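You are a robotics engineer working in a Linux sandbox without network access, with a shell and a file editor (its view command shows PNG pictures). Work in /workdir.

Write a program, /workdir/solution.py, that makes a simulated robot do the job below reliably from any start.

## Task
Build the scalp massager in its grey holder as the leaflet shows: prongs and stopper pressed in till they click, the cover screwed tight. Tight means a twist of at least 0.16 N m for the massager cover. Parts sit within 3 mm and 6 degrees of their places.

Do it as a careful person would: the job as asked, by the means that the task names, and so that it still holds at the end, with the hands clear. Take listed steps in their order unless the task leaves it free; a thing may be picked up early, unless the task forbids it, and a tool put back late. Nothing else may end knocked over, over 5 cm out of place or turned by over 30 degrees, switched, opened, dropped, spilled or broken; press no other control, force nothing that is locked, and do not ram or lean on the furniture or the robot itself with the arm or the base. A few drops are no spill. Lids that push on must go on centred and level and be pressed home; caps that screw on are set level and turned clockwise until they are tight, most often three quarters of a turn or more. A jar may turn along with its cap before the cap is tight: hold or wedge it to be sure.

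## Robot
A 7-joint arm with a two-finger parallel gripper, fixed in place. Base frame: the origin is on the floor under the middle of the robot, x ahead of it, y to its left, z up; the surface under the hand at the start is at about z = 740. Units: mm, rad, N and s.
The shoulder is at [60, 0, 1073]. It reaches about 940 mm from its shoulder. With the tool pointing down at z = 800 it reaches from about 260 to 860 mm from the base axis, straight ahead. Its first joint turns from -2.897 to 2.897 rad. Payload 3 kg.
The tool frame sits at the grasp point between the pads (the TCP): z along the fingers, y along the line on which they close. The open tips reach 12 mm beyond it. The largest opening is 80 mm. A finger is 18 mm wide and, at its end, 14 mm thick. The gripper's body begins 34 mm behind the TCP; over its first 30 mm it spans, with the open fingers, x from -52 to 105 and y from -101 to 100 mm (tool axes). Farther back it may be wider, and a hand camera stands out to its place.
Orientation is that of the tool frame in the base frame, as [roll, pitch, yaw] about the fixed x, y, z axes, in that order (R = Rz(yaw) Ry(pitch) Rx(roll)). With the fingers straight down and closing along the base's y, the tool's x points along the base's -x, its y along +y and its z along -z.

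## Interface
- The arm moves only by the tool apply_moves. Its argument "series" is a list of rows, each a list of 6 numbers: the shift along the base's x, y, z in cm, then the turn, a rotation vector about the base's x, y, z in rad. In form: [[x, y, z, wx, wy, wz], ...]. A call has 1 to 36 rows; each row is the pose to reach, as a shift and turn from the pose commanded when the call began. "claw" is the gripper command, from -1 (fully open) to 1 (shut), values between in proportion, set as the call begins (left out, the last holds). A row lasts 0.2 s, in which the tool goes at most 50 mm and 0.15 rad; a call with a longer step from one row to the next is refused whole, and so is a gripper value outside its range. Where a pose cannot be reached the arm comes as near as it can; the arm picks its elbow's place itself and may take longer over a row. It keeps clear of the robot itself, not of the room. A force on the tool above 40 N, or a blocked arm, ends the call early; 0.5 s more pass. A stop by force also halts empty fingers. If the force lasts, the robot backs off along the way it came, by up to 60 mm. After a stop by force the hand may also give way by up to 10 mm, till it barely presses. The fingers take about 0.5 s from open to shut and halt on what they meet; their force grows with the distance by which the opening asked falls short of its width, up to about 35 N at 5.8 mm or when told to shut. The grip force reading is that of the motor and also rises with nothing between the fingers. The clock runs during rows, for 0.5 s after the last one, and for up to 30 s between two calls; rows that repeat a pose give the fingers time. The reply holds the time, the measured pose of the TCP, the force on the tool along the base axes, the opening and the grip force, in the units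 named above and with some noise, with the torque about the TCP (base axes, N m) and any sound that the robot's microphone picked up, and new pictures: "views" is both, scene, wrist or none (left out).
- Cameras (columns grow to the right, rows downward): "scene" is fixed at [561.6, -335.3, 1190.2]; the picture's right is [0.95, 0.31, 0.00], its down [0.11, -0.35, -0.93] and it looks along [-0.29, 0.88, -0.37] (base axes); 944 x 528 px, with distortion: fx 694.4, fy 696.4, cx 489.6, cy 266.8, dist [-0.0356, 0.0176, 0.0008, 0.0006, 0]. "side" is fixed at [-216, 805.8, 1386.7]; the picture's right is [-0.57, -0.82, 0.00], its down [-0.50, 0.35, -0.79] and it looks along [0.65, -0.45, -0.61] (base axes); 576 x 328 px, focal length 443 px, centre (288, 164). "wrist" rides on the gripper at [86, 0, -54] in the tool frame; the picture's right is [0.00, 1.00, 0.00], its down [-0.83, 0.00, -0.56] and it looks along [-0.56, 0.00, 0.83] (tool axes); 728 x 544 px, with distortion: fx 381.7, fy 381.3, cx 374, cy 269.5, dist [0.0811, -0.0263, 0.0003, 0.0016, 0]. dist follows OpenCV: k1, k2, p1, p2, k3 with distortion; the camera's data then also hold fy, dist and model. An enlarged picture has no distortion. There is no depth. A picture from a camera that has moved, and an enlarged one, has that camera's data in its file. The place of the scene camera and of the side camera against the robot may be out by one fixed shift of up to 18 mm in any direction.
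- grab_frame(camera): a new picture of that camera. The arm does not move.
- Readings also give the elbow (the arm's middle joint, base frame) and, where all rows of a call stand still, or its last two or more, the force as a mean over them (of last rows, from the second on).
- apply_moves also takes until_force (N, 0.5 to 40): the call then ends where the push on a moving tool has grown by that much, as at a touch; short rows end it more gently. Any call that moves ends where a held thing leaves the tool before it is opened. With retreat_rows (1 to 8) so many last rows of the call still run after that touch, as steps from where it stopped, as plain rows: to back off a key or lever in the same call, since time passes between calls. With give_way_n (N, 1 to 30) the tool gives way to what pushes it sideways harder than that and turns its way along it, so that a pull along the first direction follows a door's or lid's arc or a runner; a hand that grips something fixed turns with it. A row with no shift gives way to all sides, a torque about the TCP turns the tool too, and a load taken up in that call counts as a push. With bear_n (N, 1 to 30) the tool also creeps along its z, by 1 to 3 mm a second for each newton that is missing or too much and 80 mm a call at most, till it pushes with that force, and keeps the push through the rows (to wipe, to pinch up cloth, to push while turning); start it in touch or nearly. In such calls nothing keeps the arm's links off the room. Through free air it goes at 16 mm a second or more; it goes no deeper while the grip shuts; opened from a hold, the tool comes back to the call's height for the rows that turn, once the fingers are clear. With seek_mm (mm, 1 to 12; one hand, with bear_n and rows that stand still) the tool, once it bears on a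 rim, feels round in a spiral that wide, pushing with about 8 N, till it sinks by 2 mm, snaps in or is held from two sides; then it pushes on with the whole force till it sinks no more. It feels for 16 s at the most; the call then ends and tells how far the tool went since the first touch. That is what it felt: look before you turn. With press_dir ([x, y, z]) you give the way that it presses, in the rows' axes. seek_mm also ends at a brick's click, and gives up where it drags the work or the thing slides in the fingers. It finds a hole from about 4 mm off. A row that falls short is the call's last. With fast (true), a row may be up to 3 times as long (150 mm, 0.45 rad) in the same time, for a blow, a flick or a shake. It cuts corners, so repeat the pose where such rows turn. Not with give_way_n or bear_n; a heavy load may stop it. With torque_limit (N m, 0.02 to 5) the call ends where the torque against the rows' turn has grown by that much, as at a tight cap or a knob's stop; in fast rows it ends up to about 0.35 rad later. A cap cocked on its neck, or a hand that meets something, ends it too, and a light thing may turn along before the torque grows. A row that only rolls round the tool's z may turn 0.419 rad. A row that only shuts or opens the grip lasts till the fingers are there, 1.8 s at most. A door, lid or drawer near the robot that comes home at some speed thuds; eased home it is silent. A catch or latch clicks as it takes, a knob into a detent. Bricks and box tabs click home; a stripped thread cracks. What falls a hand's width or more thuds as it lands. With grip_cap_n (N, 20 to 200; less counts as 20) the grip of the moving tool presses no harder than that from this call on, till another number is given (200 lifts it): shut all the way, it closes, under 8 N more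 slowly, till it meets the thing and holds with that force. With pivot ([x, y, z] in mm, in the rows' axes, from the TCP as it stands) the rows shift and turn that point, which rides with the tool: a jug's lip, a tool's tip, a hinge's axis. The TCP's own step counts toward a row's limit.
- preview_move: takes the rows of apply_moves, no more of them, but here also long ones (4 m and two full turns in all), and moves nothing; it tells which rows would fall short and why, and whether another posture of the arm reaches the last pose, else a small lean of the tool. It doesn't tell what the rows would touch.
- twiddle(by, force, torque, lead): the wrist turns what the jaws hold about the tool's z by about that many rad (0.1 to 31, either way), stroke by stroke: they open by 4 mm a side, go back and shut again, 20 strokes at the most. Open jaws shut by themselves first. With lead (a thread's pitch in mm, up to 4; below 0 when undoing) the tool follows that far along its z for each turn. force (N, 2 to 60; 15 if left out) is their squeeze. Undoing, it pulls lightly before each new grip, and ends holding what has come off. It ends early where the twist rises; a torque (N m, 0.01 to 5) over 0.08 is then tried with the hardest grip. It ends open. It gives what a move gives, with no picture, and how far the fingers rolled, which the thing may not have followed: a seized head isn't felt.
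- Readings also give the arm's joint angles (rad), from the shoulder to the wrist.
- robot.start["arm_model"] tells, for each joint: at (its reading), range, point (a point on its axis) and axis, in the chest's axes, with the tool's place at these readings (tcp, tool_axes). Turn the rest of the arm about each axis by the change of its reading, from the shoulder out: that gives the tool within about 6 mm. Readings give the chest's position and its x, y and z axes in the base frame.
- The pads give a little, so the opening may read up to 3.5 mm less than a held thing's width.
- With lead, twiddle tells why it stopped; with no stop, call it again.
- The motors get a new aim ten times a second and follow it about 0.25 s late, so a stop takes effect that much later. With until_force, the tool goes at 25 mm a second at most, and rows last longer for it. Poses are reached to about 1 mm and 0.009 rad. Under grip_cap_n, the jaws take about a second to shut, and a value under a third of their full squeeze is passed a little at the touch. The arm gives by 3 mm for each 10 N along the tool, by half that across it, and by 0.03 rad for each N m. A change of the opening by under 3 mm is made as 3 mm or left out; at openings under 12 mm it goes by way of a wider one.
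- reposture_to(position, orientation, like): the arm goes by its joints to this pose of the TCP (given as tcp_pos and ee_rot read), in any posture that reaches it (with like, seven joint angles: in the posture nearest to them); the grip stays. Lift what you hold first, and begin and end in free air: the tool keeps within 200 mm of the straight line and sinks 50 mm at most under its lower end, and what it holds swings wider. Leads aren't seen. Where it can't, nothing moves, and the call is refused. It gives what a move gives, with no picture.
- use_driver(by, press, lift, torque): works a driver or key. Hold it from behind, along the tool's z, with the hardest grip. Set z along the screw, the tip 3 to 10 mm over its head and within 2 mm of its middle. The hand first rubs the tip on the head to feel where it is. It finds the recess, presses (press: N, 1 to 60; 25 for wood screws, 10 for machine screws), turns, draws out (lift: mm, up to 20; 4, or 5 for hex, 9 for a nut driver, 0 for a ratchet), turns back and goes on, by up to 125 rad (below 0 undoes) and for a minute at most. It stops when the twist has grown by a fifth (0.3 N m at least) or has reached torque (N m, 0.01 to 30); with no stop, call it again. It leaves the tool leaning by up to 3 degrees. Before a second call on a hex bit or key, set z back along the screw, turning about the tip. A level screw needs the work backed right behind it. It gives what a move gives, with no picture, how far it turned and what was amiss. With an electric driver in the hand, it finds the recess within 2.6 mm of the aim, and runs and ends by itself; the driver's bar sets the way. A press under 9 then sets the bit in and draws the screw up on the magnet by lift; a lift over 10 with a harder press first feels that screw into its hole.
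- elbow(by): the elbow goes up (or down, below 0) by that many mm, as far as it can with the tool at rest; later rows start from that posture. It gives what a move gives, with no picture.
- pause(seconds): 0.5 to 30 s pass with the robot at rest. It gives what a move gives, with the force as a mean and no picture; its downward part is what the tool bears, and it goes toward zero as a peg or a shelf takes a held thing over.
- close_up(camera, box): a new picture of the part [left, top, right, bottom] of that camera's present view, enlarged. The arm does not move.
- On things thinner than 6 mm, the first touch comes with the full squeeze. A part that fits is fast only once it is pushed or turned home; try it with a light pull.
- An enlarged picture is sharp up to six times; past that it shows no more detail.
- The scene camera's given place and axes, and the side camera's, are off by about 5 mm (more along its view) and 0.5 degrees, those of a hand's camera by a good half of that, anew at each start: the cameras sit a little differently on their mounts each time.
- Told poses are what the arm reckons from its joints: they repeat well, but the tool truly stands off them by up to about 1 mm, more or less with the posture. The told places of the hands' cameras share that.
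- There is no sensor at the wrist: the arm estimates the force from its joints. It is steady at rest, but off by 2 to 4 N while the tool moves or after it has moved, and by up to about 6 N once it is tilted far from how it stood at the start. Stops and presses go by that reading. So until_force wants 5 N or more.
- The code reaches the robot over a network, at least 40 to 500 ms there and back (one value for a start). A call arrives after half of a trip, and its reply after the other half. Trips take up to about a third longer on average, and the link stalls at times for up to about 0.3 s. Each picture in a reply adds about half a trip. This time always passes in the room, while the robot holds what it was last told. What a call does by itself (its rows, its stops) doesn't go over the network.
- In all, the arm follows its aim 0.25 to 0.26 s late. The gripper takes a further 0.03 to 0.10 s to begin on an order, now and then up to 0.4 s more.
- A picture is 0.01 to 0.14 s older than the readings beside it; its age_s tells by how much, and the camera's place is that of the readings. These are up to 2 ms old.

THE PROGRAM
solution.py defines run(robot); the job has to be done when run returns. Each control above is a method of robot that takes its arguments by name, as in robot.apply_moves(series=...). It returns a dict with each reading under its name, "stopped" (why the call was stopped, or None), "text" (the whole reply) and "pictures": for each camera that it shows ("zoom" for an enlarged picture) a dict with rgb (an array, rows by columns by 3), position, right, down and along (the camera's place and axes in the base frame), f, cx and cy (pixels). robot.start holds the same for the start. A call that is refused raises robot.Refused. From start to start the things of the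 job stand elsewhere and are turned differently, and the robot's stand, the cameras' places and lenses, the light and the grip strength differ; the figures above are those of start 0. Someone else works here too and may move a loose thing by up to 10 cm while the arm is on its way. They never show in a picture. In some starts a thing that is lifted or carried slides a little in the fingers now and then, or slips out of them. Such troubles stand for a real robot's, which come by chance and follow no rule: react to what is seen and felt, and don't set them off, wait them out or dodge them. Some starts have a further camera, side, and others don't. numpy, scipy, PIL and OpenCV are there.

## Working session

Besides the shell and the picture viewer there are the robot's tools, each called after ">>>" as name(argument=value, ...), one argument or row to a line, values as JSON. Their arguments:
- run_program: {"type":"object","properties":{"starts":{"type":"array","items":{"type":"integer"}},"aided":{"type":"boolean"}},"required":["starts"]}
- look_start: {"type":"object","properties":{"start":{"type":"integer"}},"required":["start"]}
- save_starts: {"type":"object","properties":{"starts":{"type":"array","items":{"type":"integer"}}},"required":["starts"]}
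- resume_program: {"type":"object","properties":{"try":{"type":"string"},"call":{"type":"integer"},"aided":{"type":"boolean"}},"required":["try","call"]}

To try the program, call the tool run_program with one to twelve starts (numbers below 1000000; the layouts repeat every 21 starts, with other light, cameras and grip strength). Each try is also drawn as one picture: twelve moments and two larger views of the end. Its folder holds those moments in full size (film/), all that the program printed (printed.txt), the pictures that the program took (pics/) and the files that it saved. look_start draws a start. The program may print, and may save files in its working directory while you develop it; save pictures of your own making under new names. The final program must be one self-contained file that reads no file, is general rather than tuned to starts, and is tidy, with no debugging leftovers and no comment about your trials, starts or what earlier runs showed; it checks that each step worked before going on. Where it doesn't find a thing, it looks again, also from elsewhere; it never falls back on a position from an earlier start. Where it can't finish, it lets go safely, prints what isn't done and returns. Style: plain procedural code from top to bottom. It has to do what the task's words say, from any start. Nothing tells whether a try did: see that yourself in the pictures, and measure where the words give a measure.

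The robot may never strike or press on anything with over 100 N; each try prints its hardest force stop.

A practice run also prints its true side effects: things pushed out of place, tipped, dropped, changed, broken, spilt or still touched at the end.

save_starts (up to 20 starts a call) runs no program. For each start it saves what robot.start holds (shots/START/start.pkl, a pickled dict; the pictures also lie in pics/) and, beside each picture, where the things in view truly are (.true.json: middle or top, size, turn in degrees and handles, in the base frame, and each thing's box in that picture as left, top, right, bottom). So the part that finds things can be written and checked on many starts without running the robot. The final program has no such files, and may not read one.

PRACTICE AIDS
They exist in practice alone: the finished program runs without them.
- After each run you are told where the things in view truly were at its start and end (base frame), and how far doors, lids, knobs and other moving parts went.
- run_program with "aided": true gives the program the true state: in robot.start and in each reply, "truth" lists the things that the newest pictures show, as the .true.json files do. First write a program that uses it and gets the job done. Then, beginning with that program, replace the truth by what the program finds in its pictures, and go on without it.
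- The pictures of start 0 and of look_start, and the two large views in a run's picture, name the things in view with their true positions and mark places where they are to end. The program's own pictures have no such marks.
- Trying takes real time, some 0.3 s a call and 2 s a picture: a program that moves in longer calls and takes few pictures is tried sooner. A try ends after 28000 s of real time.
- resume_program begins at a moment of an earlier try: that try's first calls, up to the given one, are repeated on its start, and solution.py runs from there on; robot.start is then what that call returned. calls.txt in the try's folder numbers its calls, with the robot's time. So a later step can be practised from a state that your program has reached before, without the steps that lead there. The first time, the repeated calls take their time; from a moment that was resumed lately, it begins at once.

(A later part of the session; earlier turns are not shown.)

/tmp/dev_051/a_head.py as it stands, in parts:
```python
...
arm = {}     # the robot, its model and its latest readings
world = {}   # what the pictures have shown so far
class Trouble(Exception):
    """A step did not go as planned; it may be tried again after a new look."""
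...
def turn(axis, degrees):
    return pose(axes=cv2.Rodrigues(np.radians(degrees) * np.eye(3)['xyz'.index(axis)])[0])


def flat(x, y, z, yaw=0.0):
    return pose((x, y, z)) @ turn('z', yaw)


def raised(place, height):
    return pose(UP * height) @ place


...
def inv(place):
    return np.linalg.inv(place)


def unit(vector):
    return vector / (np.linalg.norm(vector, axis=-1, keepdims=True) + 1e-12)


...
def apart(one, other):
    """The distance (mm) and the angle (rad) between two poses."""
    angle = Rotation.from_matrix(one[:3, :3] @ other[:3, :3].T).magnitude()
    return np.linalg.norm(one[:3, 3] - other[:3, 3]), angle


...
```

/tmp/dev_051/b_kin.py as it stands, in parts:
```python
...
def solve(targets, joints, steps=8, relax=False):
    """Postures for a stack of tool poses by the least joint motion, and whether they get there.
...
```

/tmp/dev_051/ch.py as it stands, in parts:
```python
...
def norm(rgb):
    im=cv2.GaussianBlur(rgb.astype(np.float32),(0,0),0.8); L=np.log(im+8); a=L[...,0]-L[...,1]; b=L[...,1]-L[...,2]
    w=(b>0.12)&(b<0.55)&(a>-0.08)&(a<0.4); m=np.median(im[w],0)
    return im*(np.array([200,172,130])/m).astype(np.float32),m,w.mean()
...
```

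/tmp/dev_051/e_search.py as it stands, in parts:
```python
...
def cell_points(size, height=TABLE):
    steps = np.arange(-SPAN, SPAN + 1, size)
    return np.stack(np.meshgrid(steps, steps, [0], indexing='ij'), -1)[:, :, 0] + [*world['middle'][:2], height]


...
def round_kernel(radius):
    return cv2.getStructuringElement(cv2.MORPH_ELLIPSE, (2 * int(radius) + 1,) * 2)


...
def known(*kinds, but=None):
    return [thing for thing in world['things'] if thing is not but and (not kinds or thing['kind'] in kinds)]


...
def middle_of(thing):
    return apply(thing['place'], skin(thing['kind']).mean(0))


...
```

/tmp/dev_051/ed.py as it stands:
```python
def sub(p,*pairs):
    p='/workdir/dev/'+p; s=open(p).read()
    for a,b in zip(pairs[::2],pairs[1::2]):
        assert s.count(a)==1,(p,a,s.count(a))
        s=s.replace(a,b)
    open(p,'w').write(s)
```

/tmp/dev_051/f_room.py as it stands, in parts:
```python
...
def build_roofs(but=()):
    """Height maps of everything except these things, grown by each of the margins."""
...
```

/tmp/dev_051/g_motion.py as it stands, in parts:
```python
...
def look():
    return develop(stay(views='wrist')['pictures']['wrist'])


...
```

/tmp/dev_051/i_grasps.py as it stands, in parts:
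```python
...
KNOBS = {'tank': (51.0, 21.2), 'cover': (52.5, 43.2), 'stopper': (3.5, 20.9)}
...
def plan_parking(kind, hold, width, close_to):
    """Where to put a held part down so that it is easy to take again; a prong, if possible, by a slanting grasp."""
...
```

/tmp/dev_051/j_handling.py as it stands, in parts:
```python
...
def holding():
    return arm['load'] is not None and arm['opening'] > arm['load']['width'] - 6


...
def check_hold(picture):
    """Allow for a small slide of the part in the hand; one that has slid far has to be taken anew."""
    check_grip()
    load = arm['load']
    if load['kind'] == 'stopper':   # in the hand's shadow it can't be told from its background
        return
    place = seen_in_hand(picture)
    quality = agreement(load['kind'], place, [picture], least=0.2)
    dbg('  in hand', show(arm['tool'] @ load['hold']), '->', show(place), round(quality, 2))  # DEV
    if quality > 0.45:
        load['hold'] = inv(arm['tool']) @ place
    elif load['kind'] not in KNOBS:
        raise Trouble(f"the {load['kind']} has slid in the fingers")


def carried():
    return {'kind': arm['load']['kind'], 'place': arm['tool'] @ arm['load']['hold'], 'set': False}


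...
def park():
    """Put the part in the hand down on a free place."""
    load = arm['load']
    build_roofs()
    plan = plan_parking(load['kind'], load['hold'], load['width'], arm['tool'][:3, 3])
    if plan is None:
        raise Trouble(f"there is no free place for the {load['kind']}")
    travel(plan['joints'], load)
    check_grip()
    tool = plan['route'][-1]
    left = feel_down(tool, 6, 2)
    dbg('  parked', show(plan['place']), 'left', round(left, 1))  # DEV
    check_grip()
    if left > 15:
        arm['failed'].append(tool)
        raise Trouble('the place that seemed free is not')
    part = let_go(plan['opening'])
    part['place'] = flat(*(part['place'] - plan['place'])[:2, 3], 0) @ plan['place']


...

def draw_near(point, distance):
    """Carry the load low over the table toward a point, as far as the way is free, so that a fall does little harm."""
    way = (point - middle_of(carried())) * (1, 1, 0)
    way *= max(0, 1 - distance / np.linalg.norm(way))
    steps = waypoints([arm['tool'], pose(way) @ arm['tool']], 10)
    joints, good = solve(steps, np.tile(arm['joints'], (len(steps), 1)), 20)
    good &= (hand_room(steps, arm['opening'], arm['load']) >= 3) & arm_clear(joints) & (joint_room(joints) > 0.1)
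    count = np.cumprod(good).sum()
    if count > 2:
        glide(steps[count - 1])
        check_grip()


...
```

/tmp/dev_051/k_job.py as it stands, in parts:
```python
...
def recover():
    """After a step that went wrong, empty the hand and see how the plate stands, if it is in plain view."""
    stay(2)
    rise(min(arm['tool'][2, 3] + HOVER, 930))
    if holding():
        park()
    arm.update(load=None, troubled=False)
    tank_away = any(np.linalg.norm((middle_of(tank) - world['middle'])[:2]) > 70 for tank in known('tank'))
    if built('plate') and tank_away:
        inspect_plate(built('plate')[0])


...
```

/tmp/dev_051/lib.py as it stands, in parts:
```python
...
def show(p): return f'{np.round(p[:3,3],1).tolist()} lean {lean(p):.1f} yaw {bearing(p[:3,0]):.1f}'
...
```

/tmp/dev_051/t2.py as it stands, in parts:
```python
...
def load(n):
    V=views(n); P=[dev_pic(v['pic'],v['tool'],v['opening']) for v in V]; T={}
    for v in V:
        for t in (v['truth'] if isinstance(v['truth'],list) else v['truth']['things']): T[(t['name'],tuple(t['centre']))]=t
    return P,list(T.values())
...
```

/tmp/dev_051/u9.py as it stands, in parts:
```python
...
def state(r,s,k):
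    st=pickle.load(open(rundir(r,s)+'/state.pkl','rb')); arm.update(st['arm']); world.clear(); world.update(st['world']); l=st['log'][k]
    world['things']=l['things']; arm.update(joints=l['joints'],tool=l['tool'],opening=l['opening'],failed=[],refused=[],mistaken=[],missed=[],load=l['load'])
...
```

```bash
cd /workdir/runs; for d in 03[0-9]_start* 04[0-8]_start* 051_start*; do n=$(grep -c "not to be seen" $d/printed.txt 2>/dev/null); if [ "${n:-0}" -gt 0 ]; then echo $d $n $(grep -c "is built" $d/printed.txt) $(grep "not to be seen" $d/printed.txt | sort | uniq -c | tr '\n' ' '); fi; done; cat 04[5-8]_start*/printed.txt 051_start*/printed.txt | grep ":" | sed -E 's/^[a-z ]+: //' | cut -c1-70 | sort | uniq -c | sort -rn | head -30; cat /workdir/dev/lint.py
```

```text
030_start12 5 0 5 place prong: not to be seen: prong
037_start8 6 0 6 place cover: not to be seen: cover
046_start33 6 0 6 place prong: not to be seen: prong
048_start96 6 0 6 place cover: not to be seen: cover
051_start85 6 0 6 place prong: not to be seen: prong
     16 the prong cannot be taken where it lies
     12 not to be seen: prong
     10 the arm was stopped on its way: the held thing left the tool
      8 the way to the prong is not as planned
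      7 the prong has slipped out of the fingers
      7 the hand did not get to its place
      6 not to be seen: cover
      4 there is no clear way for the arm
      4 the place that seemed free is not
      4 Not done: not all prongs are in; the tank is not on; the cover is not 
      3 something near the prong has moved
      2 the tank has slipped out of the fingers
      2 the prong is no longer where it was
      2 the cover has slipped out of the fingers
      2 Not done: the cover is not screwed tight; the stopper is not in; 5 of 
      1 the tank stands too high
      1 the prong does not click in
      1 the prong cannot be brought to its place as it is held
      1 the plate is no longer where it was
      1 the plate has slipped out of the fingers
      1 the hand was stopped on its way
      1 the cover is no longer where it was
import ast,builtins,sys
t=ast.parse(open('/workdir/solution.py').read()); F={n.name:n.args for n in t.body if isinstance(n,ast.FunctionDef)}
top=set(F)|set(dir(builtins))
for n in t.body:
    if not isinstance(n,ast.FunctionDef):
        top|={x.id for x in ast.walk(n) if isinstance(x,ast.Name) and isinstance(x.ctx,ast.Store)}|{(a.asname or a.name) for x in ast.walk(n) if isinstance(x,(ast.Import,ast.ImportFrom)) for a in x.names}|({n.name} if isinstance(n,ast.ClassDef) else set())
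used=set()
for f in t.body:
    loc={x.id for x in ast.walk(f) if isinstance(x,ast.Name) and isinstance(x.ctx,ast.Store)}|{x.arg for x in ast.walk(f) if isinstance(x,ast.arg)}|{x.name for x in ast.walk(f) if isinstance(x,(ast.ExceptHandler,ast.FunctionDef))}
    loads={x.id for x in ast.walk(f) if isinstance(x,ast.Name) and isinstance(x.ctx,ast.Load)}; used|=loads
    for x in loads-loc-top: print('undefined',x,getattr(f,'name',''))
    if isinstance(f,ast.FunctionDef):
        if '-u' in sys.argv:
            for x in loc-loads-{'_',f.name,None}: print('unused',x,'in',f.name)
        for c in ast.walk(f):
            if isinstance(c,ast.Call) and isinstance(c.func,ast.Name) and c.func.id in F:
                if c.func.id in loc-{f.name}: print('shadowed call',c.func.id,f.name)
                a=F[c.func.id]; star=[x for x in c.args if isinstance(x,ast.Starred)]; n=len(c.args)-len(star)
                for x in star:
                    s=ast.unparse(x); n+=2 if ':2' in s else 3 if ':3' in s else 99
                if n<90 and not a.vararg and (n>len(a.args) or n+len(c.keywords)<len(a.args)-len(a.defaults)): print('arity',f.name,ast.unparse(c)[:90])
if '-u' in sys.argv: print('unused globals',sorted(x for x in top-used-set(dir(builtins))))
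```

```bash
cd /workdir/dev; cat d_vision.py e_search.py
```

```text
# ---------------------------------------------------------------- pictures and outlines

CAMERA_IN_TOOL = np.array([86.0, 0.0, -54.0])
WOOD = np.array([200.0, 172.0, 130.0])   # every picture is scaled so that the table has this colour

# Each of these is above zero where a pixel has the thing's colour.
COLOURS = {
    'holder': lambda r, g, b: np.minimum(25 - (r - b), 0.8 * (150 - g)),
    'plate': lambda r, g, b: np.minimum(0.5 * (r - 95), 2 * (b - 0.8 * r)),
    'prong': lambda r, g, b: r + b - 2.15 * g - 6,
    'head': lambda r, g, b: r + b - 2.15 * g - 6,
    'heads': lambda r, g, b: r + b - 2.15 * g - 6,
    'tank': lambda r, g, b: np.minimum(1.5 * r - 1.2 * g - b - 3, 3 * (g - b)),
    'cover': lambda r, g, b: g - 1.15 * r - 6,
    'stopper': lambda r, g, b: np.minimum(0.5 * (r - 95), 2 * (b - 0.8 * r)),
    'leaflet': lambda r, g, b: b - 0.8 * r + 5,
    'plate holes': lambda r, g, b: hollows(b, 0.8),
    'block holes': lambda r, g, b: hollows(r, 0.5),
    'tank mouth': lambda r, g, b: hollows(r, 0.8),
}
LOOKS = {'plate': ('plate', 'plate holes'), 'block': ('block holes',), 'tank': ('tank', 'tank mouth')}


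def hollows(image, share):
    """Above zero in spots that are darker than this share of their surroundings."""
    return share * cv2.morphologyEx(image.copy(), cv2.MORPH_CLOSE, np.ones((71, 71))) - image


def is_wood(rgb):
    red, green, blue = np.moveaxis(np.log(rgb + 8), -1, 0)
    return (np.abs(red - green - 0.16) < 0.24) & (np.abs(green - blue - 0.36) < 0.24)


def develop(shot):
    """A picture of the wrist camera, freed from distortion and from colour cast."""
    lens = np.array([[shot['f'], 0, shot['cx']], [0, shot['fy'], shot['cy']], [0, 0, 1]])
    rgb = cv2.GaussianBlur(shot['rgb'].astype(np.float32), (0, 0), 0.8)
    rgb = cv2.undistort(rgb, lens, np.array(shot['dist']))
    wood = is_wood(rgb)
    if wood.mean() > 0.03:
        arm['gain'] = (WOOD / np.median(rgb[wood], 0)).astype(np.float32)
    told = pose(shot['position'], np.array([shot['right'], shot['down'], shot['along']]).T)
    return {'rgb': rgb * arm['gain'], 'lens': lens, 'told': told, 'tool': arm['tool'], 'opening': arm['opening']}


def colour(picture, kind):
    if kind not in picture:
        picture[kind] = COLOURS[kind](*np.moveaxis(picture['rgb'], -1, 0))
    return picture[kind]


def camera(picture):
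    return picture['told'] @ arm['mount']


def pixels(picture, points):
    seen = apply(inv(camera(picture)), points) @ picture['lens'].T
    return seen[..., :2] / np.maximum(seen[..., 2:], 1e-3)


def sample(image, spots, outside=np.nan):
    return map_coordinates(image, [spots[..., 1], spots[..., 0]], order=1, cval=outside)


def blocked(picture, points, things):
    """Which points are out of the picture, or behind the fingers or one of these things."""
    eye = camera(picture)[:3, 3]
    hidden = np.isnan(sample(picture['rgb'][..., 0], pixels(picture, points)))
    ways = unit(eye - points)[:, None]
    near_eye = eye - ways * np.arange(50, 125, 2.0)[:, None]
    before = np.arange(50, 125, 2.0) < np.linalg.norm(eye - points, axis=1)[:, None]
    hidden |= (inside(fingers(picture['opening'] - 1), apply(inv(picture['tool']), near_eye)) & before).any(1)
    for thing in things:
        local = apply(inv(thing['place']), points[:, None] + ways * np.arange(2, 100, 2.0)[:, None])
        if np.linalg.norm(local[:, ::8], axis=2).min(initial=999) < 140:
            hidden |= inside(SHAPES[thing['kind']], local).any(1)
    return hidden


def outline(kind, place, picture):
    """Points on a thing's outline as the camera sees it, and the way out of the thing at each."""
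    points, along, one, other = creases(kind)
    rays = points - apply(inv(place), camera(picture)[:3, 3])
    rim = (rays * one).sum(1) * (rays * other).sum(1) < 0
    points, rays, between_facets = points[rim], unit(rays[rim]), (one + other)[rim]
    out = unit(np.cross(along[rim], rays))
    out *= np.sign((out * between_facets).sum(1, keepdims=True))
    steps = np.r_[np.arange(-70, 70, 2.5), np.arange(-4.4, 4.5, 0.8)][:, None]
    free = ~inside(SHAPES[kind], (points + 0.3 * out)[:, None] + rays[:, None] * steps).any(1)
    return apply(place, points[free]), out[free] @ place[:3, :3].T


def edges(kind, place, picture, others, reach):
    """The visible outline: its points, the ways out, and how far out (mm) the picture has the edge.

    The last is NaN where no edge of the thing's colour lies within reach. The fourth result is the
    size of a pixel at each point.
    """
    found = []
    for look in LOOKS.get(kind, [kind]):
        points, out = outline(look, place, picture)
        things = list(others) + [{'kind': kind, 'place': place}] * (look != kind)
        seen = ~np.any([blocked(picture, points + side * out + 0.5 * UP, things) for side in (0.7, -0.7)], 0)
        points, out = points[seen], out[seen]
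        size = 1 / np.linalg.norm(pixels(picture, points + out) - pixels(picture, points), axis=1)
        found.append((points, out, nearest_edge(picture, look, points, out, size, reach), size))
    return [np.concatenate(part) for part in zip(*found)]


def nearest_edge(picture, look, points, out, size, reach):
    span = int(2 * reach / np.median(size)) + 4 if len(points) else 4
    steps = np.arange(-span - 4, span + 5) / 2
    lines = points[:, None] + (size[:, None] * steps)[..., None] * out[:, None]
    values = sample(colour(picture, look), pixels(picture, lines))
    within, beyond = values[:, :-8], values[:, 8:]
    fall = values[:, 3:-5] - values[:, 5:-3]
    worth = np.where((within > 0) & (beyond < 0.3 * within) & (within - beyond > 14), fall, 0)
    peak = (fall >= np.roll(fall, 1, 1)) & (fall >= np.roll(fall, -1, 1))
    worth = (worth * peak * np.exp(-(steps[4:-4] * 2 / span) ** 2))[:, 1:-1]
    best, rows = np.nan_to_num(worth).argmax(1) + 1, np.arange(len(points))
    a, b, c = (fall[rows, best + k] for k in (-1, 0, 1))
    offset = (steps[4:-4][best] + (c - a) / (4 * (2 * b - a - c) + 1e-6)) * size
    return np.where(worth[rows, best - 1] > 0, offset, np.nan)


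def leverage(points, out, frame):
    """How far each point moves outward as its thing shifts (mm) and turns (degrees) in a frame."""
    out = out @ frame[:3, :3]
    return np.c_[out, np.radians(np.cross(apply(inv(frame), points), out))]


def nudge(step):
    return pose(step[:3], Rotation.from_rotvec(step[3:], degrees=True).as_matrix())


def robust_step(matches, spread, done, reach, worth=25):
    """The least-squares step from matches (leverage, offsets, pixel sizes) and a prior of this spread.

    Neighbouring matches err alike, so all of them together count as no more than worth.
    """
    rows, offsets, sizes = (np.concatenate(part) for part in zip(*matches))
    found = np.isfinite(offsets)
    rows, offsets, sizes = rows[found], offsets[found], sizes[found]
    prior = np.diag(1 / np.maximum(spread, 1e-3) ** 2)
    step = np.zeros(len(spread))
    for scale in (reach, reach / 2, reach / 4, reach / 6):
        misfit = (offsets - rows @ step) / np.maximum(scale, 0.6 * sizes)
        weights = 1 / (1 + misfit ** 2) ** 2 / (0.5 * sizes) ** 2 / max(1, len(rows) / worth)
        step = np.linalg.solve(rows.T * weights @ rows + prior, rows.T * weights @ offsets - prior @ done)
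    return step


def fit(kind, guess, pictures, spread, others=(), reach=6.0, frame=None):
    """The pose near a guess whose outline agrees best with the pictures, and the share that agrees.

    spread: how far the guess may be off, along (mm) and about (degrees) the axes of the frame, which
    are those of the base through the thing's origin unless given.
    """
    frame = pose(guess[:3, 3]) if frame is None else frame
    done = np.zeros(6)
    for reach in np.geomspace(reach, 1.2, 4 + int(reach / 4)):
        moved = frame @ nudge(done)
        found = [edges(kind, moved @ inv(frame) @ guess, picture, others, reach) for picture in pictures]
        matches = [(leverage(points, out, moved), offsets, sizes) for points, out, offsets, sizes in found]
        done = done + robust_step(matches, np.array(spread, float), done, reach)
    place = frame @ nudge(done) @ inv(frame) @ guess
    return place, agreement(kind, place, pictures, others)


def agreement(kind, place, pictures, others=(), least=0.6):
    """The share of a thing's visible outline that the pictures bear out; the least share of it should show."""
    found = [edges(kind, place, picture, others, 1.5) for picture in pictures]
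    good = np.concatenate([np.abs(offsets) < 0.3 + 2 * sizes for _, _, offsets, sizes in found])
    return good.sum() / max(len(good), least * outline_length(kind, place, pictures[0]), 1)


def outline_length(kind, place, picture):
    return len(outline(LOOKS.get(kind, [kind])[0], place, picture)[0])


# ---------------------------------------------------------------- finding things on the table

SPAN = 500   # the maps reach this far to each side of world['middle']

# A way of resting: the pose over the ground, the height that is best told from above, and the turns worth trying.
PLATE_FLAT = (np.eye(4), 9, range(0, 180, 10))
PRONG_LYING = (flat(8, 0, 6.9) @ turn('y', 83), 7, range(0, 180, 12))
TANK_UPRIGHT = (np.eye(4), 38, [0])
TANK_LYING = (flat(-30, 0, 33.55) @ turn('y', 90), 34, range(0, 360, 15))
COVER_UPRIGHT = (np.eye(4), 42, [0])
COVER_LYING = (flat(-30, 0, 40.7) @ turn('y', 90), 41, range(0, 360, 15))
STOPPER_UPRIGHT = (flat(0, 0, 8), 22, [0])
STOPPER_LYING = (flat(-4, 0, 10.45) @ turn('y', 90), 11, range(0, 360, 20))
STOPPER_OVERTURNED = (flat(0, 0, 13.9) @ turn('y', 180), 14, [0])

# How each thing may rest, on what (None for the table) and how high that ground is; the usual way comes first.
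RESTING = {
    'holder': [((np.eye(4), 6, range(0, 90, 10)), None, 0)],
    'leaflet': [((turn('x', -27), 0, range(0, 360, 6)), None, 0)],
    'block': [((np.eye(4), 40, range(0, 180, 4)), None, 0)],
    'plate': [(PLATE_FLAT, None, 0), (PLATE_FLAT, 'holder', SEAT + 3)],
    'prong': [(PRONG_LYING, None, 0), (PRONG_LYING, 'block', 40), (PRONG_LYING, 'holder', SEAT + FLOOR)],
    'tank': [(TANK_UPRIGHT, None, 0), (TANK_LYING, None, 0), (TANK_UPRIGHT, 'holder', SEAT + 10)],
    'cover': [(COVER_UPRIGHT, None, 0), (COVER_LYING, None, 0), (COVER_UPRIGHT, 'holder', SEAT + 15)],
    'stopper': [(STOPPER_UPRIGHT, 'block', 32)] + [
        (way, *ground) for way in (STOPPER_UPRIGHT, STOPPER_LYING, STOPPER_OVERTURNED)
        for ground in ((None, 0), ('block', 40))],
}
CONVINCING = {'holder': 0.7, 'leaflet': 0.35, 'block': 0.45, 'stopper': 0.55, 'plate': 0.55, 'tank': 0.4, 'cover': 0.4,
              'prong': 0.6}


def cells(points, size):
    """Row and column of the map cell under each point."""
    index = np.clip(np.rint((points[..., :2] - world['middle'][:2] + SPAN) / size), 0, 2 * SPAN // size)
    return index[..., 0].astype(int), index[..., 1].astype(int)


def cell_points(size, height=TABLE):
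    steps = np.arange(-SPAN, SPAN + 1, size)
    return np.stack(np.meshgrid(steps, steps, [0], indexing='ij'), -1)[:, :, 0] + [*world['middle'][:2], height]


def from_shoulder():
    """How far each cell of the table's map is from the arm's first axis."""
    return np.linalg.norm((cell_points(2) - arm['points'][0])[..., :2], axis=2)


def top_view(pictures, test, height, size):
    """For each map cell at this height, the share of the pictures that show it and pass the test there."""
    grid, layers = cell_points(size, height), []
    for picture in pictures:
        image = np.where(picture['rgb'].any(-1), test(picture), np.nan).astype(np.float32)
        for solid in fingers(picture['opening']):
            spots = pixels(picture, apply(picture['tool'], corners(solid).reshape(-1, 3)))
            cv2.fillConvexPoly(image, cv2.convexHull(spots.astype(np.int32)), np.nan)
        layers.append(sample(image, pixels(picture, grid)))
    return np.nansum(layers, 0) / np.maximum(np.isfinite(layers).sum(0), 1)


def round_kernel(radius):
    return cv2.getStructuringElement(cv2.MORPH_ELLIPSE, (2 * int(radius) + 1,) * 2)


def stamp(look, place, size):
    """A filter that answers with 1 where a thing, turned as given, is seen from above."""
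    spots = np.rint(apply(place, skin(look))[:, :2] / size).astype(int)
    half = np.abs(spots).max() + 3
    shape = np.zeros((2 * half + 1,) * 2, np.float32)
    shape[tuple((spots + half).T)] = 1
    band = cv2.dilate(shape, round_kernel(2)) - shape
    if look == 'leaflet':   # it hides what is behind it
        band *= size * np.tensordot(place[:2, 1], np.indices(shape.shape) - half, 1) < 40
    return shape / shape.sum() - band / band.sum()


def ground_under(points):
    """The height of the table, or of what stands on it, closely under each point."""
    columns = points[:, None] - np.arange(0, 16, 0.25)[:, None] * UP
    filled = np.zeros(columns.shape[:2], bool)
    for thing in known('holder', 'block', 'plate'):
        filled |= inside(SHAPES[thing['kind']], apply(inv(thing['place']), columns))
    return np.where(filled & ~filled[:, :1], columns[..., 2] + 0.1, TABLE).max(1)


def lie_down(place):
    """The pose in which a prong comes to rest here."""
    way = heading(bearing(place[:3, 2]))
    z, _, radius = SHAPES['prong'][0]['profile'].T
    ground = ground_under(np.array([*place[:2, 3], max(place[2, 3], TABLE + 7)]) + z[:, None] * way)
    slopes = np.linspace(-0.2, 0.4, 61)
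    heights = (ground + radius - slopes[:, None] * (z + 5)).max(1)
    slope = slopes[heights.argmin()]
    return flat(*place[:2, 3], heights.min() + 5 * slope, bearing(way)) @ turn('y', 90 - np.degrees(np.arcsin(slope)))


def fit_resting(kind, guess, pictures, others, reach):
    """Fit a thing that rests as guessed; one that has been in the hand may also have come down askew."""
    if kind == 'prong':
        rough, _ = fit(kind, lie_down(guess), pictures, (reach, reach, 3, 4, 4, 15), others, reach)
        place, quality = fit(kind, lie_down(rough), pictures, (2, 2, 0.5, 2, 2, 5), others, 2)
        place = lie_down(place)
    else:
        spread = (reach, reach, 7 if kind == 'holder' else 0.7, 0, 0, 10)
        place, quality = fit(kind, guess, pictures, spread, others, reach)
    if quality < 0.8 and kind in arm['handled']:
        askew = fit(kind, guess, pictures, (reach, reach, 5, 8, 8, 10), others, reach + 2)
        if askew[1] > max(quality + 0.15, 0.65):
            return askew
    return place, quality


def fit_variants(kind, guess, pictures, others, reach):
    """The best fit, given that a rough look leaves open which way a prong points and where the leaflet ends."""
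    guesses = [guess]
    if kind == 'prong':
        middle = apply(guess, (0, 0, -8))
        guesses.append(flat(*middle, 180) @ pose(-middle) @ guess)
    if kind == 'leaflet':
        in_line, _ = fit_resting(kind, guess, pictures, others, reach)
        guesses = [in_line @ pose((x, 0, 0)) for x in range(-160, 161, 40)]
    return max((fit_resting(kind, each, pictures, others, reach) for each in guesses), key=second)


def known(*kinds, but=None):
    return [thing for thing in world['things'] if thing is not but and (not kinds or thing['kind'] in kinds)]


def loose(*kinds):
    return [thing for thing in known(*kinds) if not thing['set']]


def forget(thing):
    world['things'] = known(but=thing)


def near(things, kind, place):
    """How many of these things are of this kind and at this place."""
    middle = middle_of({'kind': kind, 'place': place})
    return sum(thing['kind'] == kind and np.linalg.norm(middle_of(thing) - middle) < 6 for thing in things)


def sightings(kind, resting, pictures, count):
    """Up to count things of this kind, resting like this, that the pictures show and that aren't known yet."""
    (rest, height, yaws), support, ground = resting
    look = LOOKS.get(kind, [kind])[0]
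    size = {'leaflet': 8, 'holder': 4}.get(kind, 2)
    share = top_view(pictures, lambda picture: colour(picture, look) > 0, TABLE + ground + height, size)
    if kind == 'prong':
        share -= cv2.morphologyEx(share, cv2.MORPH_OPEN, round_kernel(9))
    share *= world['area'][::size // 2, ::size // 2]
    for thing in known(kind):
        share = erase(share, thing, size)
    allowed = np.ones_like(share)
    if support == 'holder':
        allowed *= np.linalg.norm((cell_points(size) - world['middle'])[..., :2], axis=2) < 50
    if support == 'block':
        allowed -= erase(allowed, known('block')[0], size) if known('block') else 1
    if kind == 'leaflet':   # it faces the holder
        allowed = np.array([(cell_points(size) - world['middle']) @ heading(yaw + 90) > 0 for yaw in yaws])
    stamps, found = [stamp(look, turn('z', yaw) @ rest, size) for yaw in yaws], []
    for _ in range(count + 4):
        scores = allowed * [cv2.filter2D(share, -1, each, borderType=cv2.BORDER_CONSTANT) for each in stamps]
        if sum(thing['quality'] > CONVINCING[kind] + 0.2 for thing in found) == count or scores.max() < 0.08:
            break
        k, *cell = np.unravel_index(scores.argmax(), scores.shape)
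        guess = flat(*cell_points(size)[tuple(cell)][:2], TABLE + ground, yaws[k]) @ rest
        place, quality = fit_variants(kind, guess, pictures, known() + found, 3 * size)
        dbg('     try', kind, show(place), round(scores.max(), 2), round(quality, 2)) if DEBUG or quality < CONVINCING[kind] or kind in arm['handled'] else 0  # DEV
        quality -= max(0, 0.25 - scores.max()) + 0.1 * min(2, near(arm['mistaken'], kind, place))
        quality -= 0.1 * (resting is not RESTING[kind][0])
        convincing = quality > CONVINCING[kind] and not near(known() + found, kind, place)
        if convincing:
            found.append({'kind': kind, 'place': place, 'set': kind in ('holder', 'leaflet'), 'quality': quality})
        share = erase(share, {'kind': look, 'place': place if convincing else guess}, size)
    return found


def search(kind, pictures, count=1):
    """Add up to count things of this kind that the pictures show to the known ones."""
    ways = RESTING[kind] if 'clutter' in world else RESTING[kind][:1]
    found = [thing for resting in ways for thing in sightings(kind, resting, pictures, count)]
    found.sort(key=lambda thing: -thing['quality'])
    distinct = [thing for k, thing in enumerate(found) if not near(found[:k], kind, thing['place'])]
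    world['things'] += distinct[:count]


def middle_of(thing):
    return apply(thing['place'], skin(thing['kind']).mean(0))


def second(pair):
    return pair[1]


def erase(image, thing, size, margin=3):
    covered = np.zeros(image.shape, np.uint8)
    covered[cells(apply(thing['place'], skin(thing['kind'])), size)] = 1
    return image * (cv2.dilate(covered, round_kernel(margin / size)) == 0)


def map_table(pictures):
    """Where bare wood shows, and the table's extent."""
    wood = top_view(pictures, lambda picture: is_wood(picture['rgb']), TABLE, 2) > 0.15
    wood = cv2.morphologyEx(wood.astype(np.uint8), cv2.MORPH_OPEN, round_kernel(4))
    if not wood.any():
        raise Trouble('the table is not to be seen')
    _, labels, stats, _ = cv2.connectedComponentsWithStats(wood)
    top = labels == 1 + stats[1:, cv2.CC_STAT_AREA].argmax()
    world['wood'] = wood
    world['table'] = cv2.fillConvexPoly(np.zeros_like(wood), cv2.convexHull(cv2.findNonZero(top.astype(np.uint8))), 1)
    world['area'] = world['table']
```

```bash
cd /workdir/dev; cat > /tmp/e1.py <<'E'
exec(open('/workdir/dev/ed.py').read())
sub('j_handling.py',
'''    if quality > 0.45:
        load['hold'] = inv(arm['tool']) @ place
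    elif load['kind'] not in KNOBS:
        raise Trouble(f"the {load['kind']} has slid in the fingers")
''',
'''    slid = apart(place, carried()['place'])[1] > 0.14 if quality > 0.45 else load['kind'] not in KNOBS
    if quality > 0.45:
        load['hold'] = inv(arm['tool']) @ place
    if slid:
        raise Trouble(f"the {load['kind']} has slid in the fingers")
''',
'''    load = arm['load']
    build_roofs()
    plan = plan_parking(load['kind'], load['hold'], load['width'], arm['tool'][:3, 3])
''',
'''    load = arm['load']
    build_roofs()
    inland = cell_points(2)[cv2.erode(world['table'], round_kernel(40)) > 0]
    draw_near(inland[np.linalg.norm(inland - middle_of(carried()), axis=1).argmin()])
    plan = plan_parking(load['kind'], load['hold'], load['width'], arm['tool'][:3, 3])
''',
'''    """Put the part in the hand down on a free place."""''',
'''    """Take the part in the hand away from the table's edge, and put it down on a free place."""''',
'''def draw_near(point, distance):''', '''def draw_near(point, distance=0):''',
'''    way *= max(0, 1 - distance / np.linalg.norm(way))
''','''    way = unit(way) * max(0, np.linalg.norm(way) - distance)
''')
sub('k_job.py',
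'''    if holding():
        park()
    arm.update(load=None, troubled=False)''',
'''    if holding():
        with suppress(Trouble):
            check_hold(look())
        park()
    arm.update(load=None, troubled=False)''')
E
python3 /tmp/e1.py; cat ed.py; ./mk.sh; python3 lint.py -u; cat b_kin.py c_shapes.py; cat lib.py u9.py
```

```text
def sub(p,*pairs):
    p='/workdir/dev/'+p; s=open(p).read()
    for a,b in zip(pairs[::2],pairs[1::2]):
        assert s.count(a)==1,(p,a,s.count(a))
        s=s.replace(a,b)
    open(p,'w').write(s)
unused globals []
# ---------------------------------------------------------------- the arm's kinematics

def learn_arm(start):
    model = start['arm_model']
    chest = pose(start['chest position'], np.array(start['chest axes']).T)
    arm['zero'] = np.array(model['at'])
    arm['low'], arm['high'] = np.array(model['range']).T
    arm['points'] = apply(chest, model['point'])
    arm['axes'] = unit(np.array(model['axis']) @ chest[:3, :3].T)
    arm['zero tool'] = pose(start['tcp_pos'], Rotation.from_euler('xyz', start['ee_rot']).as_matrix())


def forward(joints):
    """For a stack of postures: a point on each joint's axis, the axes, and the tool poses."""
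    link = np.tile(np.eye(4), (len(joints), 1, 1))
    points, axes = [], []
    for j, (point, axis) in enumerate(zip(arm['points'], arm['axes'])):
        points.append(apply(link, point))
        axes.append(link[:, :3, :3] @ axis)
        step = np.tile(np.eye(4), (len(joints), 1, 1))
        step[:, :3, :3] = Rotation.from_rotvec((joints[:, j] - arm['zero'][j])[:, None] * axis).as_matrix()
        step[:, :3, 3] = point - step[:, :3, :3] @ point
        link = link @ step
    return np.stack(points, 1), np.stack(axes, 1), link @ arm['zero tool']


def joint_room(joints):
    """How far each posture stays from the joints' ends and from a stretched elbow (rad)."""
    room = np.minimum(joints - arm['low'], arm['high'] - joints).min(-1)
    return np.minimum(room, joints[..., 3] - 0.5)


def solve(targets, joints, steps=8, relax=False):
    """Postures for a stack of tool poses by the least joint motion, and whether they get there.

    With relax, the spare freedom is used to keep the joints off their ends and the elbow up.
    """
    joints = np.array(joints, float)
    for step in range(steps + 1):
        points, axes, tools = forward(joints)
        spin = Rotation.from_matrix(targets[..., :3, :3] @ np.swapaxes(tools[:, :3, :3], 1, 2)).as_rotvec()
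        error = np.c_[(targets[..., :3, 3] - tools[:, :3, 3]) / 300, spin]
        if step == steps:
            return joints, np.linalg.norm(error, axis=1) < 0.004
        jacobian = np.concatenate([np.cross(axes, tools[:, None, :3, 3] - points) / 300, axes], 2)
        across = np.swapaxes(jacobian, 1, 2)
        inverse = jacobian @ np.linalg.inv(across @ jacobian + 0.001 * np.eye(6))
        change = (inverse @ error[..., None])[..., 0]
        if relax and step < steps - 6:
            wish = np.exp(4 * (arm['low'] - joints)) - np.exp(4 * (joints - arm['high']))
            wish[:, 2] -= 0.08 * joints[:, 2]
            change += wish - (inverse @ across @ wish[..., None])[..., 0]
        change /= np.maximum(1, np.abs(change).max(1, keepdims=True) / 0.4)
        joints = np.clip(joints + change, arm['low'], arm['high'])


def seed_postures(target):
    swing = np.radians(bearing(target[:3, 3] - arm['points'][0]))
    seeds = [[swing + side, 0.5, -1.2 * side, 1.9, bend, 0.8, roll]
             for side, bend in ((0, 0), (0.6, 1.2), (-0.6, -1.2), (0.5, -1.2), (-0.5, 1.2))
             for roll in (1.0, -1.0, -2.8)]
    return np.array(seeds + [arm['joints']])



# ---------------------------------------------------------------- shapes

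def turned(profile, x=0.0, y=0.0):
    """A round solid about an upright axis, from rows of (z, inner radius, outer radius)."""
    return {'middle': (x, y), 'half': (1, 1), 'round': True, 'profile': np.array(profile, float)}


def disc(radius, z, x=0.0, y=0.0):
    return turned([(z, 0, radius), (z + 0.1, 0, radius)], x, y)


def box(x, y, z, hollow=False):
    """A box from the ranges of its coordinates; a hollow one cuts into the solids listed before it."""
    return {'middle': (np.mean(x), np.mean(y)), 'half': (np.ptp(x) / 2, np.ptp(y) / 2), 'round': False,
            'profile': np.array([(min(z), hollow, 1), (max(z), hollow, 1)], float)}


HOLES = [(0, 0), (16.3, 16.3), (-16.3, 16.3), (-16.3, -16.3), (16.3, -16.3)]
SEAT = 44.0          # the plate's underside above the holder's
FLOOR = 4.6          # the plate's floor above its underside
PRONG_LENGTH = 32.5  # from the collar to the tip
STOPPER_ON_BLOCK = flat(102, 0, 40)

# A part's z axis points up once it is built in, and its origin lies in the face that it then rests on.
SHAPES = {
    'holder': [box((-55.6, 55.6), (-55.6, 55.6), (0.8, 4.9)),
               turned([(4.9, 36, 47.8), (SEAT, 36, 47.8), (SEAT, 41.7, 47.8), (48.2, 41.7, 47.8), (49, 41.7, 46.6)]),
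               box((-50, 50), (-8.3, 8.3), (SEAT, 50), hollow=True)],
    'plate': [turned([(0, 0, 39.6), (1.2, 0, 40.7), (FLOOR, 0, 40.7), (FLOOR, 34.8, 36.4), (14.6, 34.8, 36.4)]),
              box((43, 55.2), (-6, 6), (0, 14.5)), box((-55.2, -43), (-6, 6), (0, 14.5)),
              box((-44, 44), (-6, 6), (0, FLOOR))],
    'prong': [turned([(-30.8, 0, 1.8), (-30, 0, 2.5), (-27.5, 0, 3.5), (-12, 0, 4.8), (0, 0, 4.8), (0, 0, 7.0),
                      (3.5, 0, 7.1), (3.5, 0, 5.5), (15.9, 0, 5.5), (16.6, 0, 4.9)])],
    'tank': [turned([(0, 0, 32.4), (1.3, 0, 33.55), (38, 0, 33.55), (46, 0, 10.6), (72, 0, 10.6)])],
    'cover': [turned([(0, 37.5, 41), (6, 37.5, 40.5), (40, 37.5, 40.4), (42.2, 35, 39.3), (50, 12.6, 21.6),
                      (66.7, 12.6, 21.6), (67.6, 12.6, 20.8)])],
    'stopper': [turned([(-8, 0, 4.8), (-6, 0, 6.5), (0, 0, 6.5), (0, 0, 10.45), (13, 0, 10.45), (13.9, 0, 9.4)])],
    'block': [box((-88, 122), (-28, 28), (0, 3)), box((-88, 122), (-21, 21), (3, 40))],
    'leaflet': [box((-210, 210), (0, 2), (0, 297))],
    'plate holes': [disc(5.15, FLOOR, *hole) for hole in HOLES],
    'block holes': [disc(5.15, 40, 34 * k) for k in range(-2, 3)],
    'tank mouth': [disc(7.0, 72)],
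}
SHAPES['head'] = [turned(SHAPES['prong'][0]['profile'][5:])]
SHAPES['heads'] = [turned(SHAPES['head'][0]['profile'] + (FLOOR, 0, 0), *hole) for hole in HOLES]

HAND_BODY = [box((-17, 17), (-100, 100), (-60, -34)), box((-25, 25), (-100, 100), (-100, -60)),
             box((-52, -17), (-16, 16), (-80, -45)), box((17, 76), (-10, 10), (-90, -62)),
             box((76, 98), (-13, 13), (-81, -49)), box((98, 108), (-13, 13), (-75, -57)),
             box((-42, 42), (-95, 95), (-160, -100))]


def fingers(opening):
    return [box((-9.5, 9.5), (side * opening / 2, side * (opening / 2 + thickness)), z)
            for side in (-1, 1)
            for thickness, z in ((15, (-6, 12)), (18.5, (-11, -6)), (22, (-17, -11)), (25.5, (-34, -17)))]


def inside(solids, points):
    result = np.zeros(points.shape[:-1], bool)
    for solid in solids:
        z, inner, outer = solid['profile'].T
        level = (points[..., 2] >= z[0]) & (points[..., 2] <= z[-1])
        some = points[level]
        across = np.abs(some[:, :2] - solid['middle']) / solid['half']
        size = np.hypot(*across.T) if solid['round'] else np.maximum(*across.T)
        result[level] = np.where(size < np.interp(some[:, 2], z, outer),
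                                 size >= np.interp(some[:, 2], z, inner), result[level])
    return result


def corners(solid):
    """The solid's surface as a grid of vertices: along its profile, and round its axis."""
    rows = solid['profile']
    path = np.r_[rows[:, [2, 0]], rows[::-1, [1, 0]]]
    path = path[np.abs(path - np.roll(path, 1, 0)).sum(1) > 0]
    angles = np.linspace(0, 2 * np.pi, 60, endpoint=False)
    ring = np.c_[np.cos(angles), np.sin(angles)] if solid['round'] else [(1, 1), (-1, 1), (-1, -1), (1, -1)]
    xy = path[:, None, :1] * np.multiply(ring, solid['half']) + solid['middle']
    return np.dstack([xy, np.repeat(path[:, 1:], len(ring), 1)])


@cache
def creases(kind):
    """Points on the edges between a shape's facets: place, direction, and both facets' normals."""
    found = []
    for grid in map(corners, SHAPES[kind]):
        onward, around = np.roll(grid, -1, 0) - grid, np.roll(grid, -1, 1) - grid
        normals = unit(np.cross(around + np.roll(around, -1, 0), onward))
        for edges, axis in ((onward, 1), (around, 0)):
            flats = [a.reshape(-1, 3) for a in (grid, edges, normals, np.roll(normals, 1, axis))]
            for k, (start, edge, one, other) in enumerate(zip(*flats)):
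                share = np.linalg.norm(edge) / 2.0
                count = round(share) if share > 1 else int(k * share % 1 < share)
                found += [(start + edge * (i + 0.5) / count, unit(edge), one, other) for i in range(count)]
    points, _, one, other = found = np.array(found).swapaxes(0, 1)
    return found[:, inside(SHAPES[kind], points - 0.03 * (one + other))]


@cache
def skin(kind):
    """Points a millimetre apart all over a shape's surface."""
    vertices = np.concatenate([corners(solid).reshape(-1, 3) for solid in SHAPES[kind]])
    axes = [np.linspace(low + 0.01, high - 0.01, int(high - low) + 2)
            for low, high in zip(vertices.min(0), vertices.max(0))]
    grid = np.stack(np.meshgrid(*axes), -1)
    filled = inside(SHAPES[kind], grid)
    return grid[filled & ~binary_erosion(filled)]


def box_skin(boxes, spacing):
    found = []
    for vertices in (corners(solid).reshape(-1, 3) for solid in boxes):
        low, high = vertices.min(0), vertices.max(0)
        axes = [np.linspace(a, b, int((b - a) / spacing) + 2) for a, b in zip(low, high)]
        grid = np.stack(np.meshgrid(*axes), -1).reshape(-1, 3)
        found.append(grid[((grid == low) | (grid == high)).any(1)])
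    return np.concatenate(found)

import glob,pickle,sys,time,warnings
sys.path.insert(0,'/workdir/dev')
from mont import mont
for f in sorted(glob.glob('/workdir/dev/[a-w]_*.py')): exec(compile(open(f).read(),f,'exec'))
arm['mount']=np.eye(4); DEBUG=False; arm['refused']=[]; arm['failed']=[]; arm['mistaken']=[]; arm['missed']=[]; arm['handled']=set(); dbg=print
def show(p): return f'{np.round(p[:3,3],1).tolist()} lean {lean(p):.1f} yaw {bearing(p[:3,0]):.1f}'
def views(n): return [v for v in pickle.load(open(sorted(glob.glob(f'/workdir/runs/*_start{n}/survey.pkl'))[-1],'rb'))['views'] if v]
def dev_pic(pic,tool,opening):
    arm['tool'],arm['opening']=tool,opening
    pic=dict(pic); pic.setdefault('fy',pic['f']); pic.setdefault('dist',[0.]*5)
    return develop(pic)
def logpics(r):
    return [dev_pic(l['pic'],pose(l['p'],l['R']),l['opening']) for l in pickle.load(open(glob.glob(f'/workdir/runs/{r:03d}_*')[0]+'/log.pkl','rb'))]
def overlay(picture,items,scale=1,others=(),crop=None,size=None):
    im=np.clip(picture['rgb'][...,::-1],0,255).astype(np.uint8); o=np.zeros(2)
    if crop is not None:
        k,p=items[0]; u=pixels(picture,apply(p,skin(k)[::7])); lo,hi=u.min(0),u.max(0); c=(lo+hi)/2; h=(hi-lo).max()/2*crop
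        scale=(size or 480)/(2*h); o=c-h
    s=(size or 480,)*2 if crop is not None else (int(im.shape[1]*scale),int(im.shape[0]*scale))
    im=cv2.warpAffine(im,np.array([[scale,0,-o[0]*scale],[0,scale,-o[1]*scale]]),s,flags=cv2.INTER_CUBIC)
    for k,p in items:
        P,out,off,sz=edges(k,p,picture,[t for t in others if t['place'] is not p],1.5)
        for u,d,z in zip((pixels(picture,P)-o)*scale,off,sz):
            cv2.circle(im,(int(u[0]*16),int(u[1]*16)),16,(0,0,255) if np.isnan(d) else (0,200,0) if abs(d)<.5+z else (255,0,0),-1,cv2.LINE_AA,4)
    return im
import json,os
from PIL import Image
def rundir(r,s=None): return sorted(glob.glob(f'/workdir/runs/{r:03d}_start{"*" if s is None else s}'))[0]
def replay(r,s=None):
    """pictures (developed) and log of a run; loads world and arm as they were at its end"""
    d=rundir(r,s); st=pickle.load(open(d+'/state.pkl','rb')); arm.update(st['arm']); world.clear(); world.update(st['world'])
    files=sorted(glob.glob(d+'/pics/*_wrist.png'),key=lambda f:int(os.path.basename(f).split('_')[0]))
    files=files[len(files)-len(st['log']):]; P=[]
    for f,l in zip(files,st['log']):
        j=json.load(open(f[:-4]+'.json')); j['rgb']=np.array(Image.open(f).convert('RGB')); p=dev_pic(j,l['tool'],l['opening']); p['file']=f; p['log']=l; P.append(p)
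    return P
import sys; sys.path.insert(0,'/workdir/dev')
exec(open('/workdir/dev/lib.py').read())
def state(r,s,k):
    st=pickle.load(open(rundir(r,s)+'/state.pkl','rb')); arm.update(st['arm']); world.clear(); world.update(st['world']); l=st['log'][k]
    world['things']=l['things']; arm.update(joints=l['joints'],tool=l['tool'],opening=l['opening'],failed=[],refused=[],mistaken=[],missed=[],load=l['load'])
def roofpic(extra=()):
    h=world['roofs'][...,0]; im=cv2.applyColorMap(np.clip((h-700)/200*255,0,255).astype(np.uint8),cv2.COLORMAP_JET)
    im[np.kron(world['table'],np.ones((2,2)))[:-1,:-1]==0]//=2
    for pts,c in extra:
        for u in np.array(cells(pts,1)).T: im[tuple(u)]=c
    return im
```

```bash
cd /workdir/dev; cat > /tmp/t12.py <<'E'
exec(open('/workdir/dev/u9.py').read())
state(51,85,61)
prong=dict(kind='prong',place=flat(620,-88.7,746.9,81)@turn('y',83.1))
arm['load']={'kind':'prong','hold':inv(arm['tool'])@prong['place'],'width':47.9}
arm['tool']=raised(arm['tool'],45)
arm['joints']=solve(arm['tool'],arm['joints'][None],20)[0][0]
build_roofs()
t=time.time()
inland = cell_points(2)[cv2.erode(world['table'], round_kernel(40)) > 0]
p=inland[np.linalg.norm(inland - middle_of(carried()), axis=1).argmin()]
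print(p,middle_of(carried()),time.time()-t)
def glide(t,*a,**k): print('glide',show(arm['tool']),show(t))
draw_near(p)
for t in known(): print(t['kind'],show(t['place']))
E
python3 /tmp/t12.py
```

```text
[659.06216012 -83.68880858 740.        ] [619.49538046 -91.88604238 791.50964054] 0.03116583824157715
glide [616.6, -96.5, 797.7] lean 179.9 yaw 172.2 [656.2, -88.3, 797.7] lean 179.9 yaw 172.2
holder [810.6, -28.5, 740.0] lean 0.0 yaw 90.2
leaflet [997.8, 60.3, 740.7] lean 27.0 yaw -93.8
block [665.6, -72.7, 739.6] lean 0.0 yaw -89.9
tank [918.1, 177.9, 739.7] lean 0.0 yaw -0.6
stopper [665.9, -174.4, 779.9] lean 0.0 yaw -0.1
cover [653.3, 313.0, 740.0] lean 0.0 yaw -30.0
plate [812.5, -30.4, 784.0] lean 0.0 yaw -90.6
prong [811.0, -28.4, 788.1] lean 0.0 yaw -89.9
prong [827.4, -45.5, 789.0] lean 0.0 yaw -90.1
prong [827.3, -12.1, 788.6] lean 0.0 yaw -90.1
prong [795.9, -13.3, 787.5] lean 0.0 yaw -90.6
```

```bash
cd /workdir; rm -rf /tmp/dev_052; cp -r dev /tmp/dev_052; cp solution.py /tmp/sol_052.py
```

```text
(no output)
```

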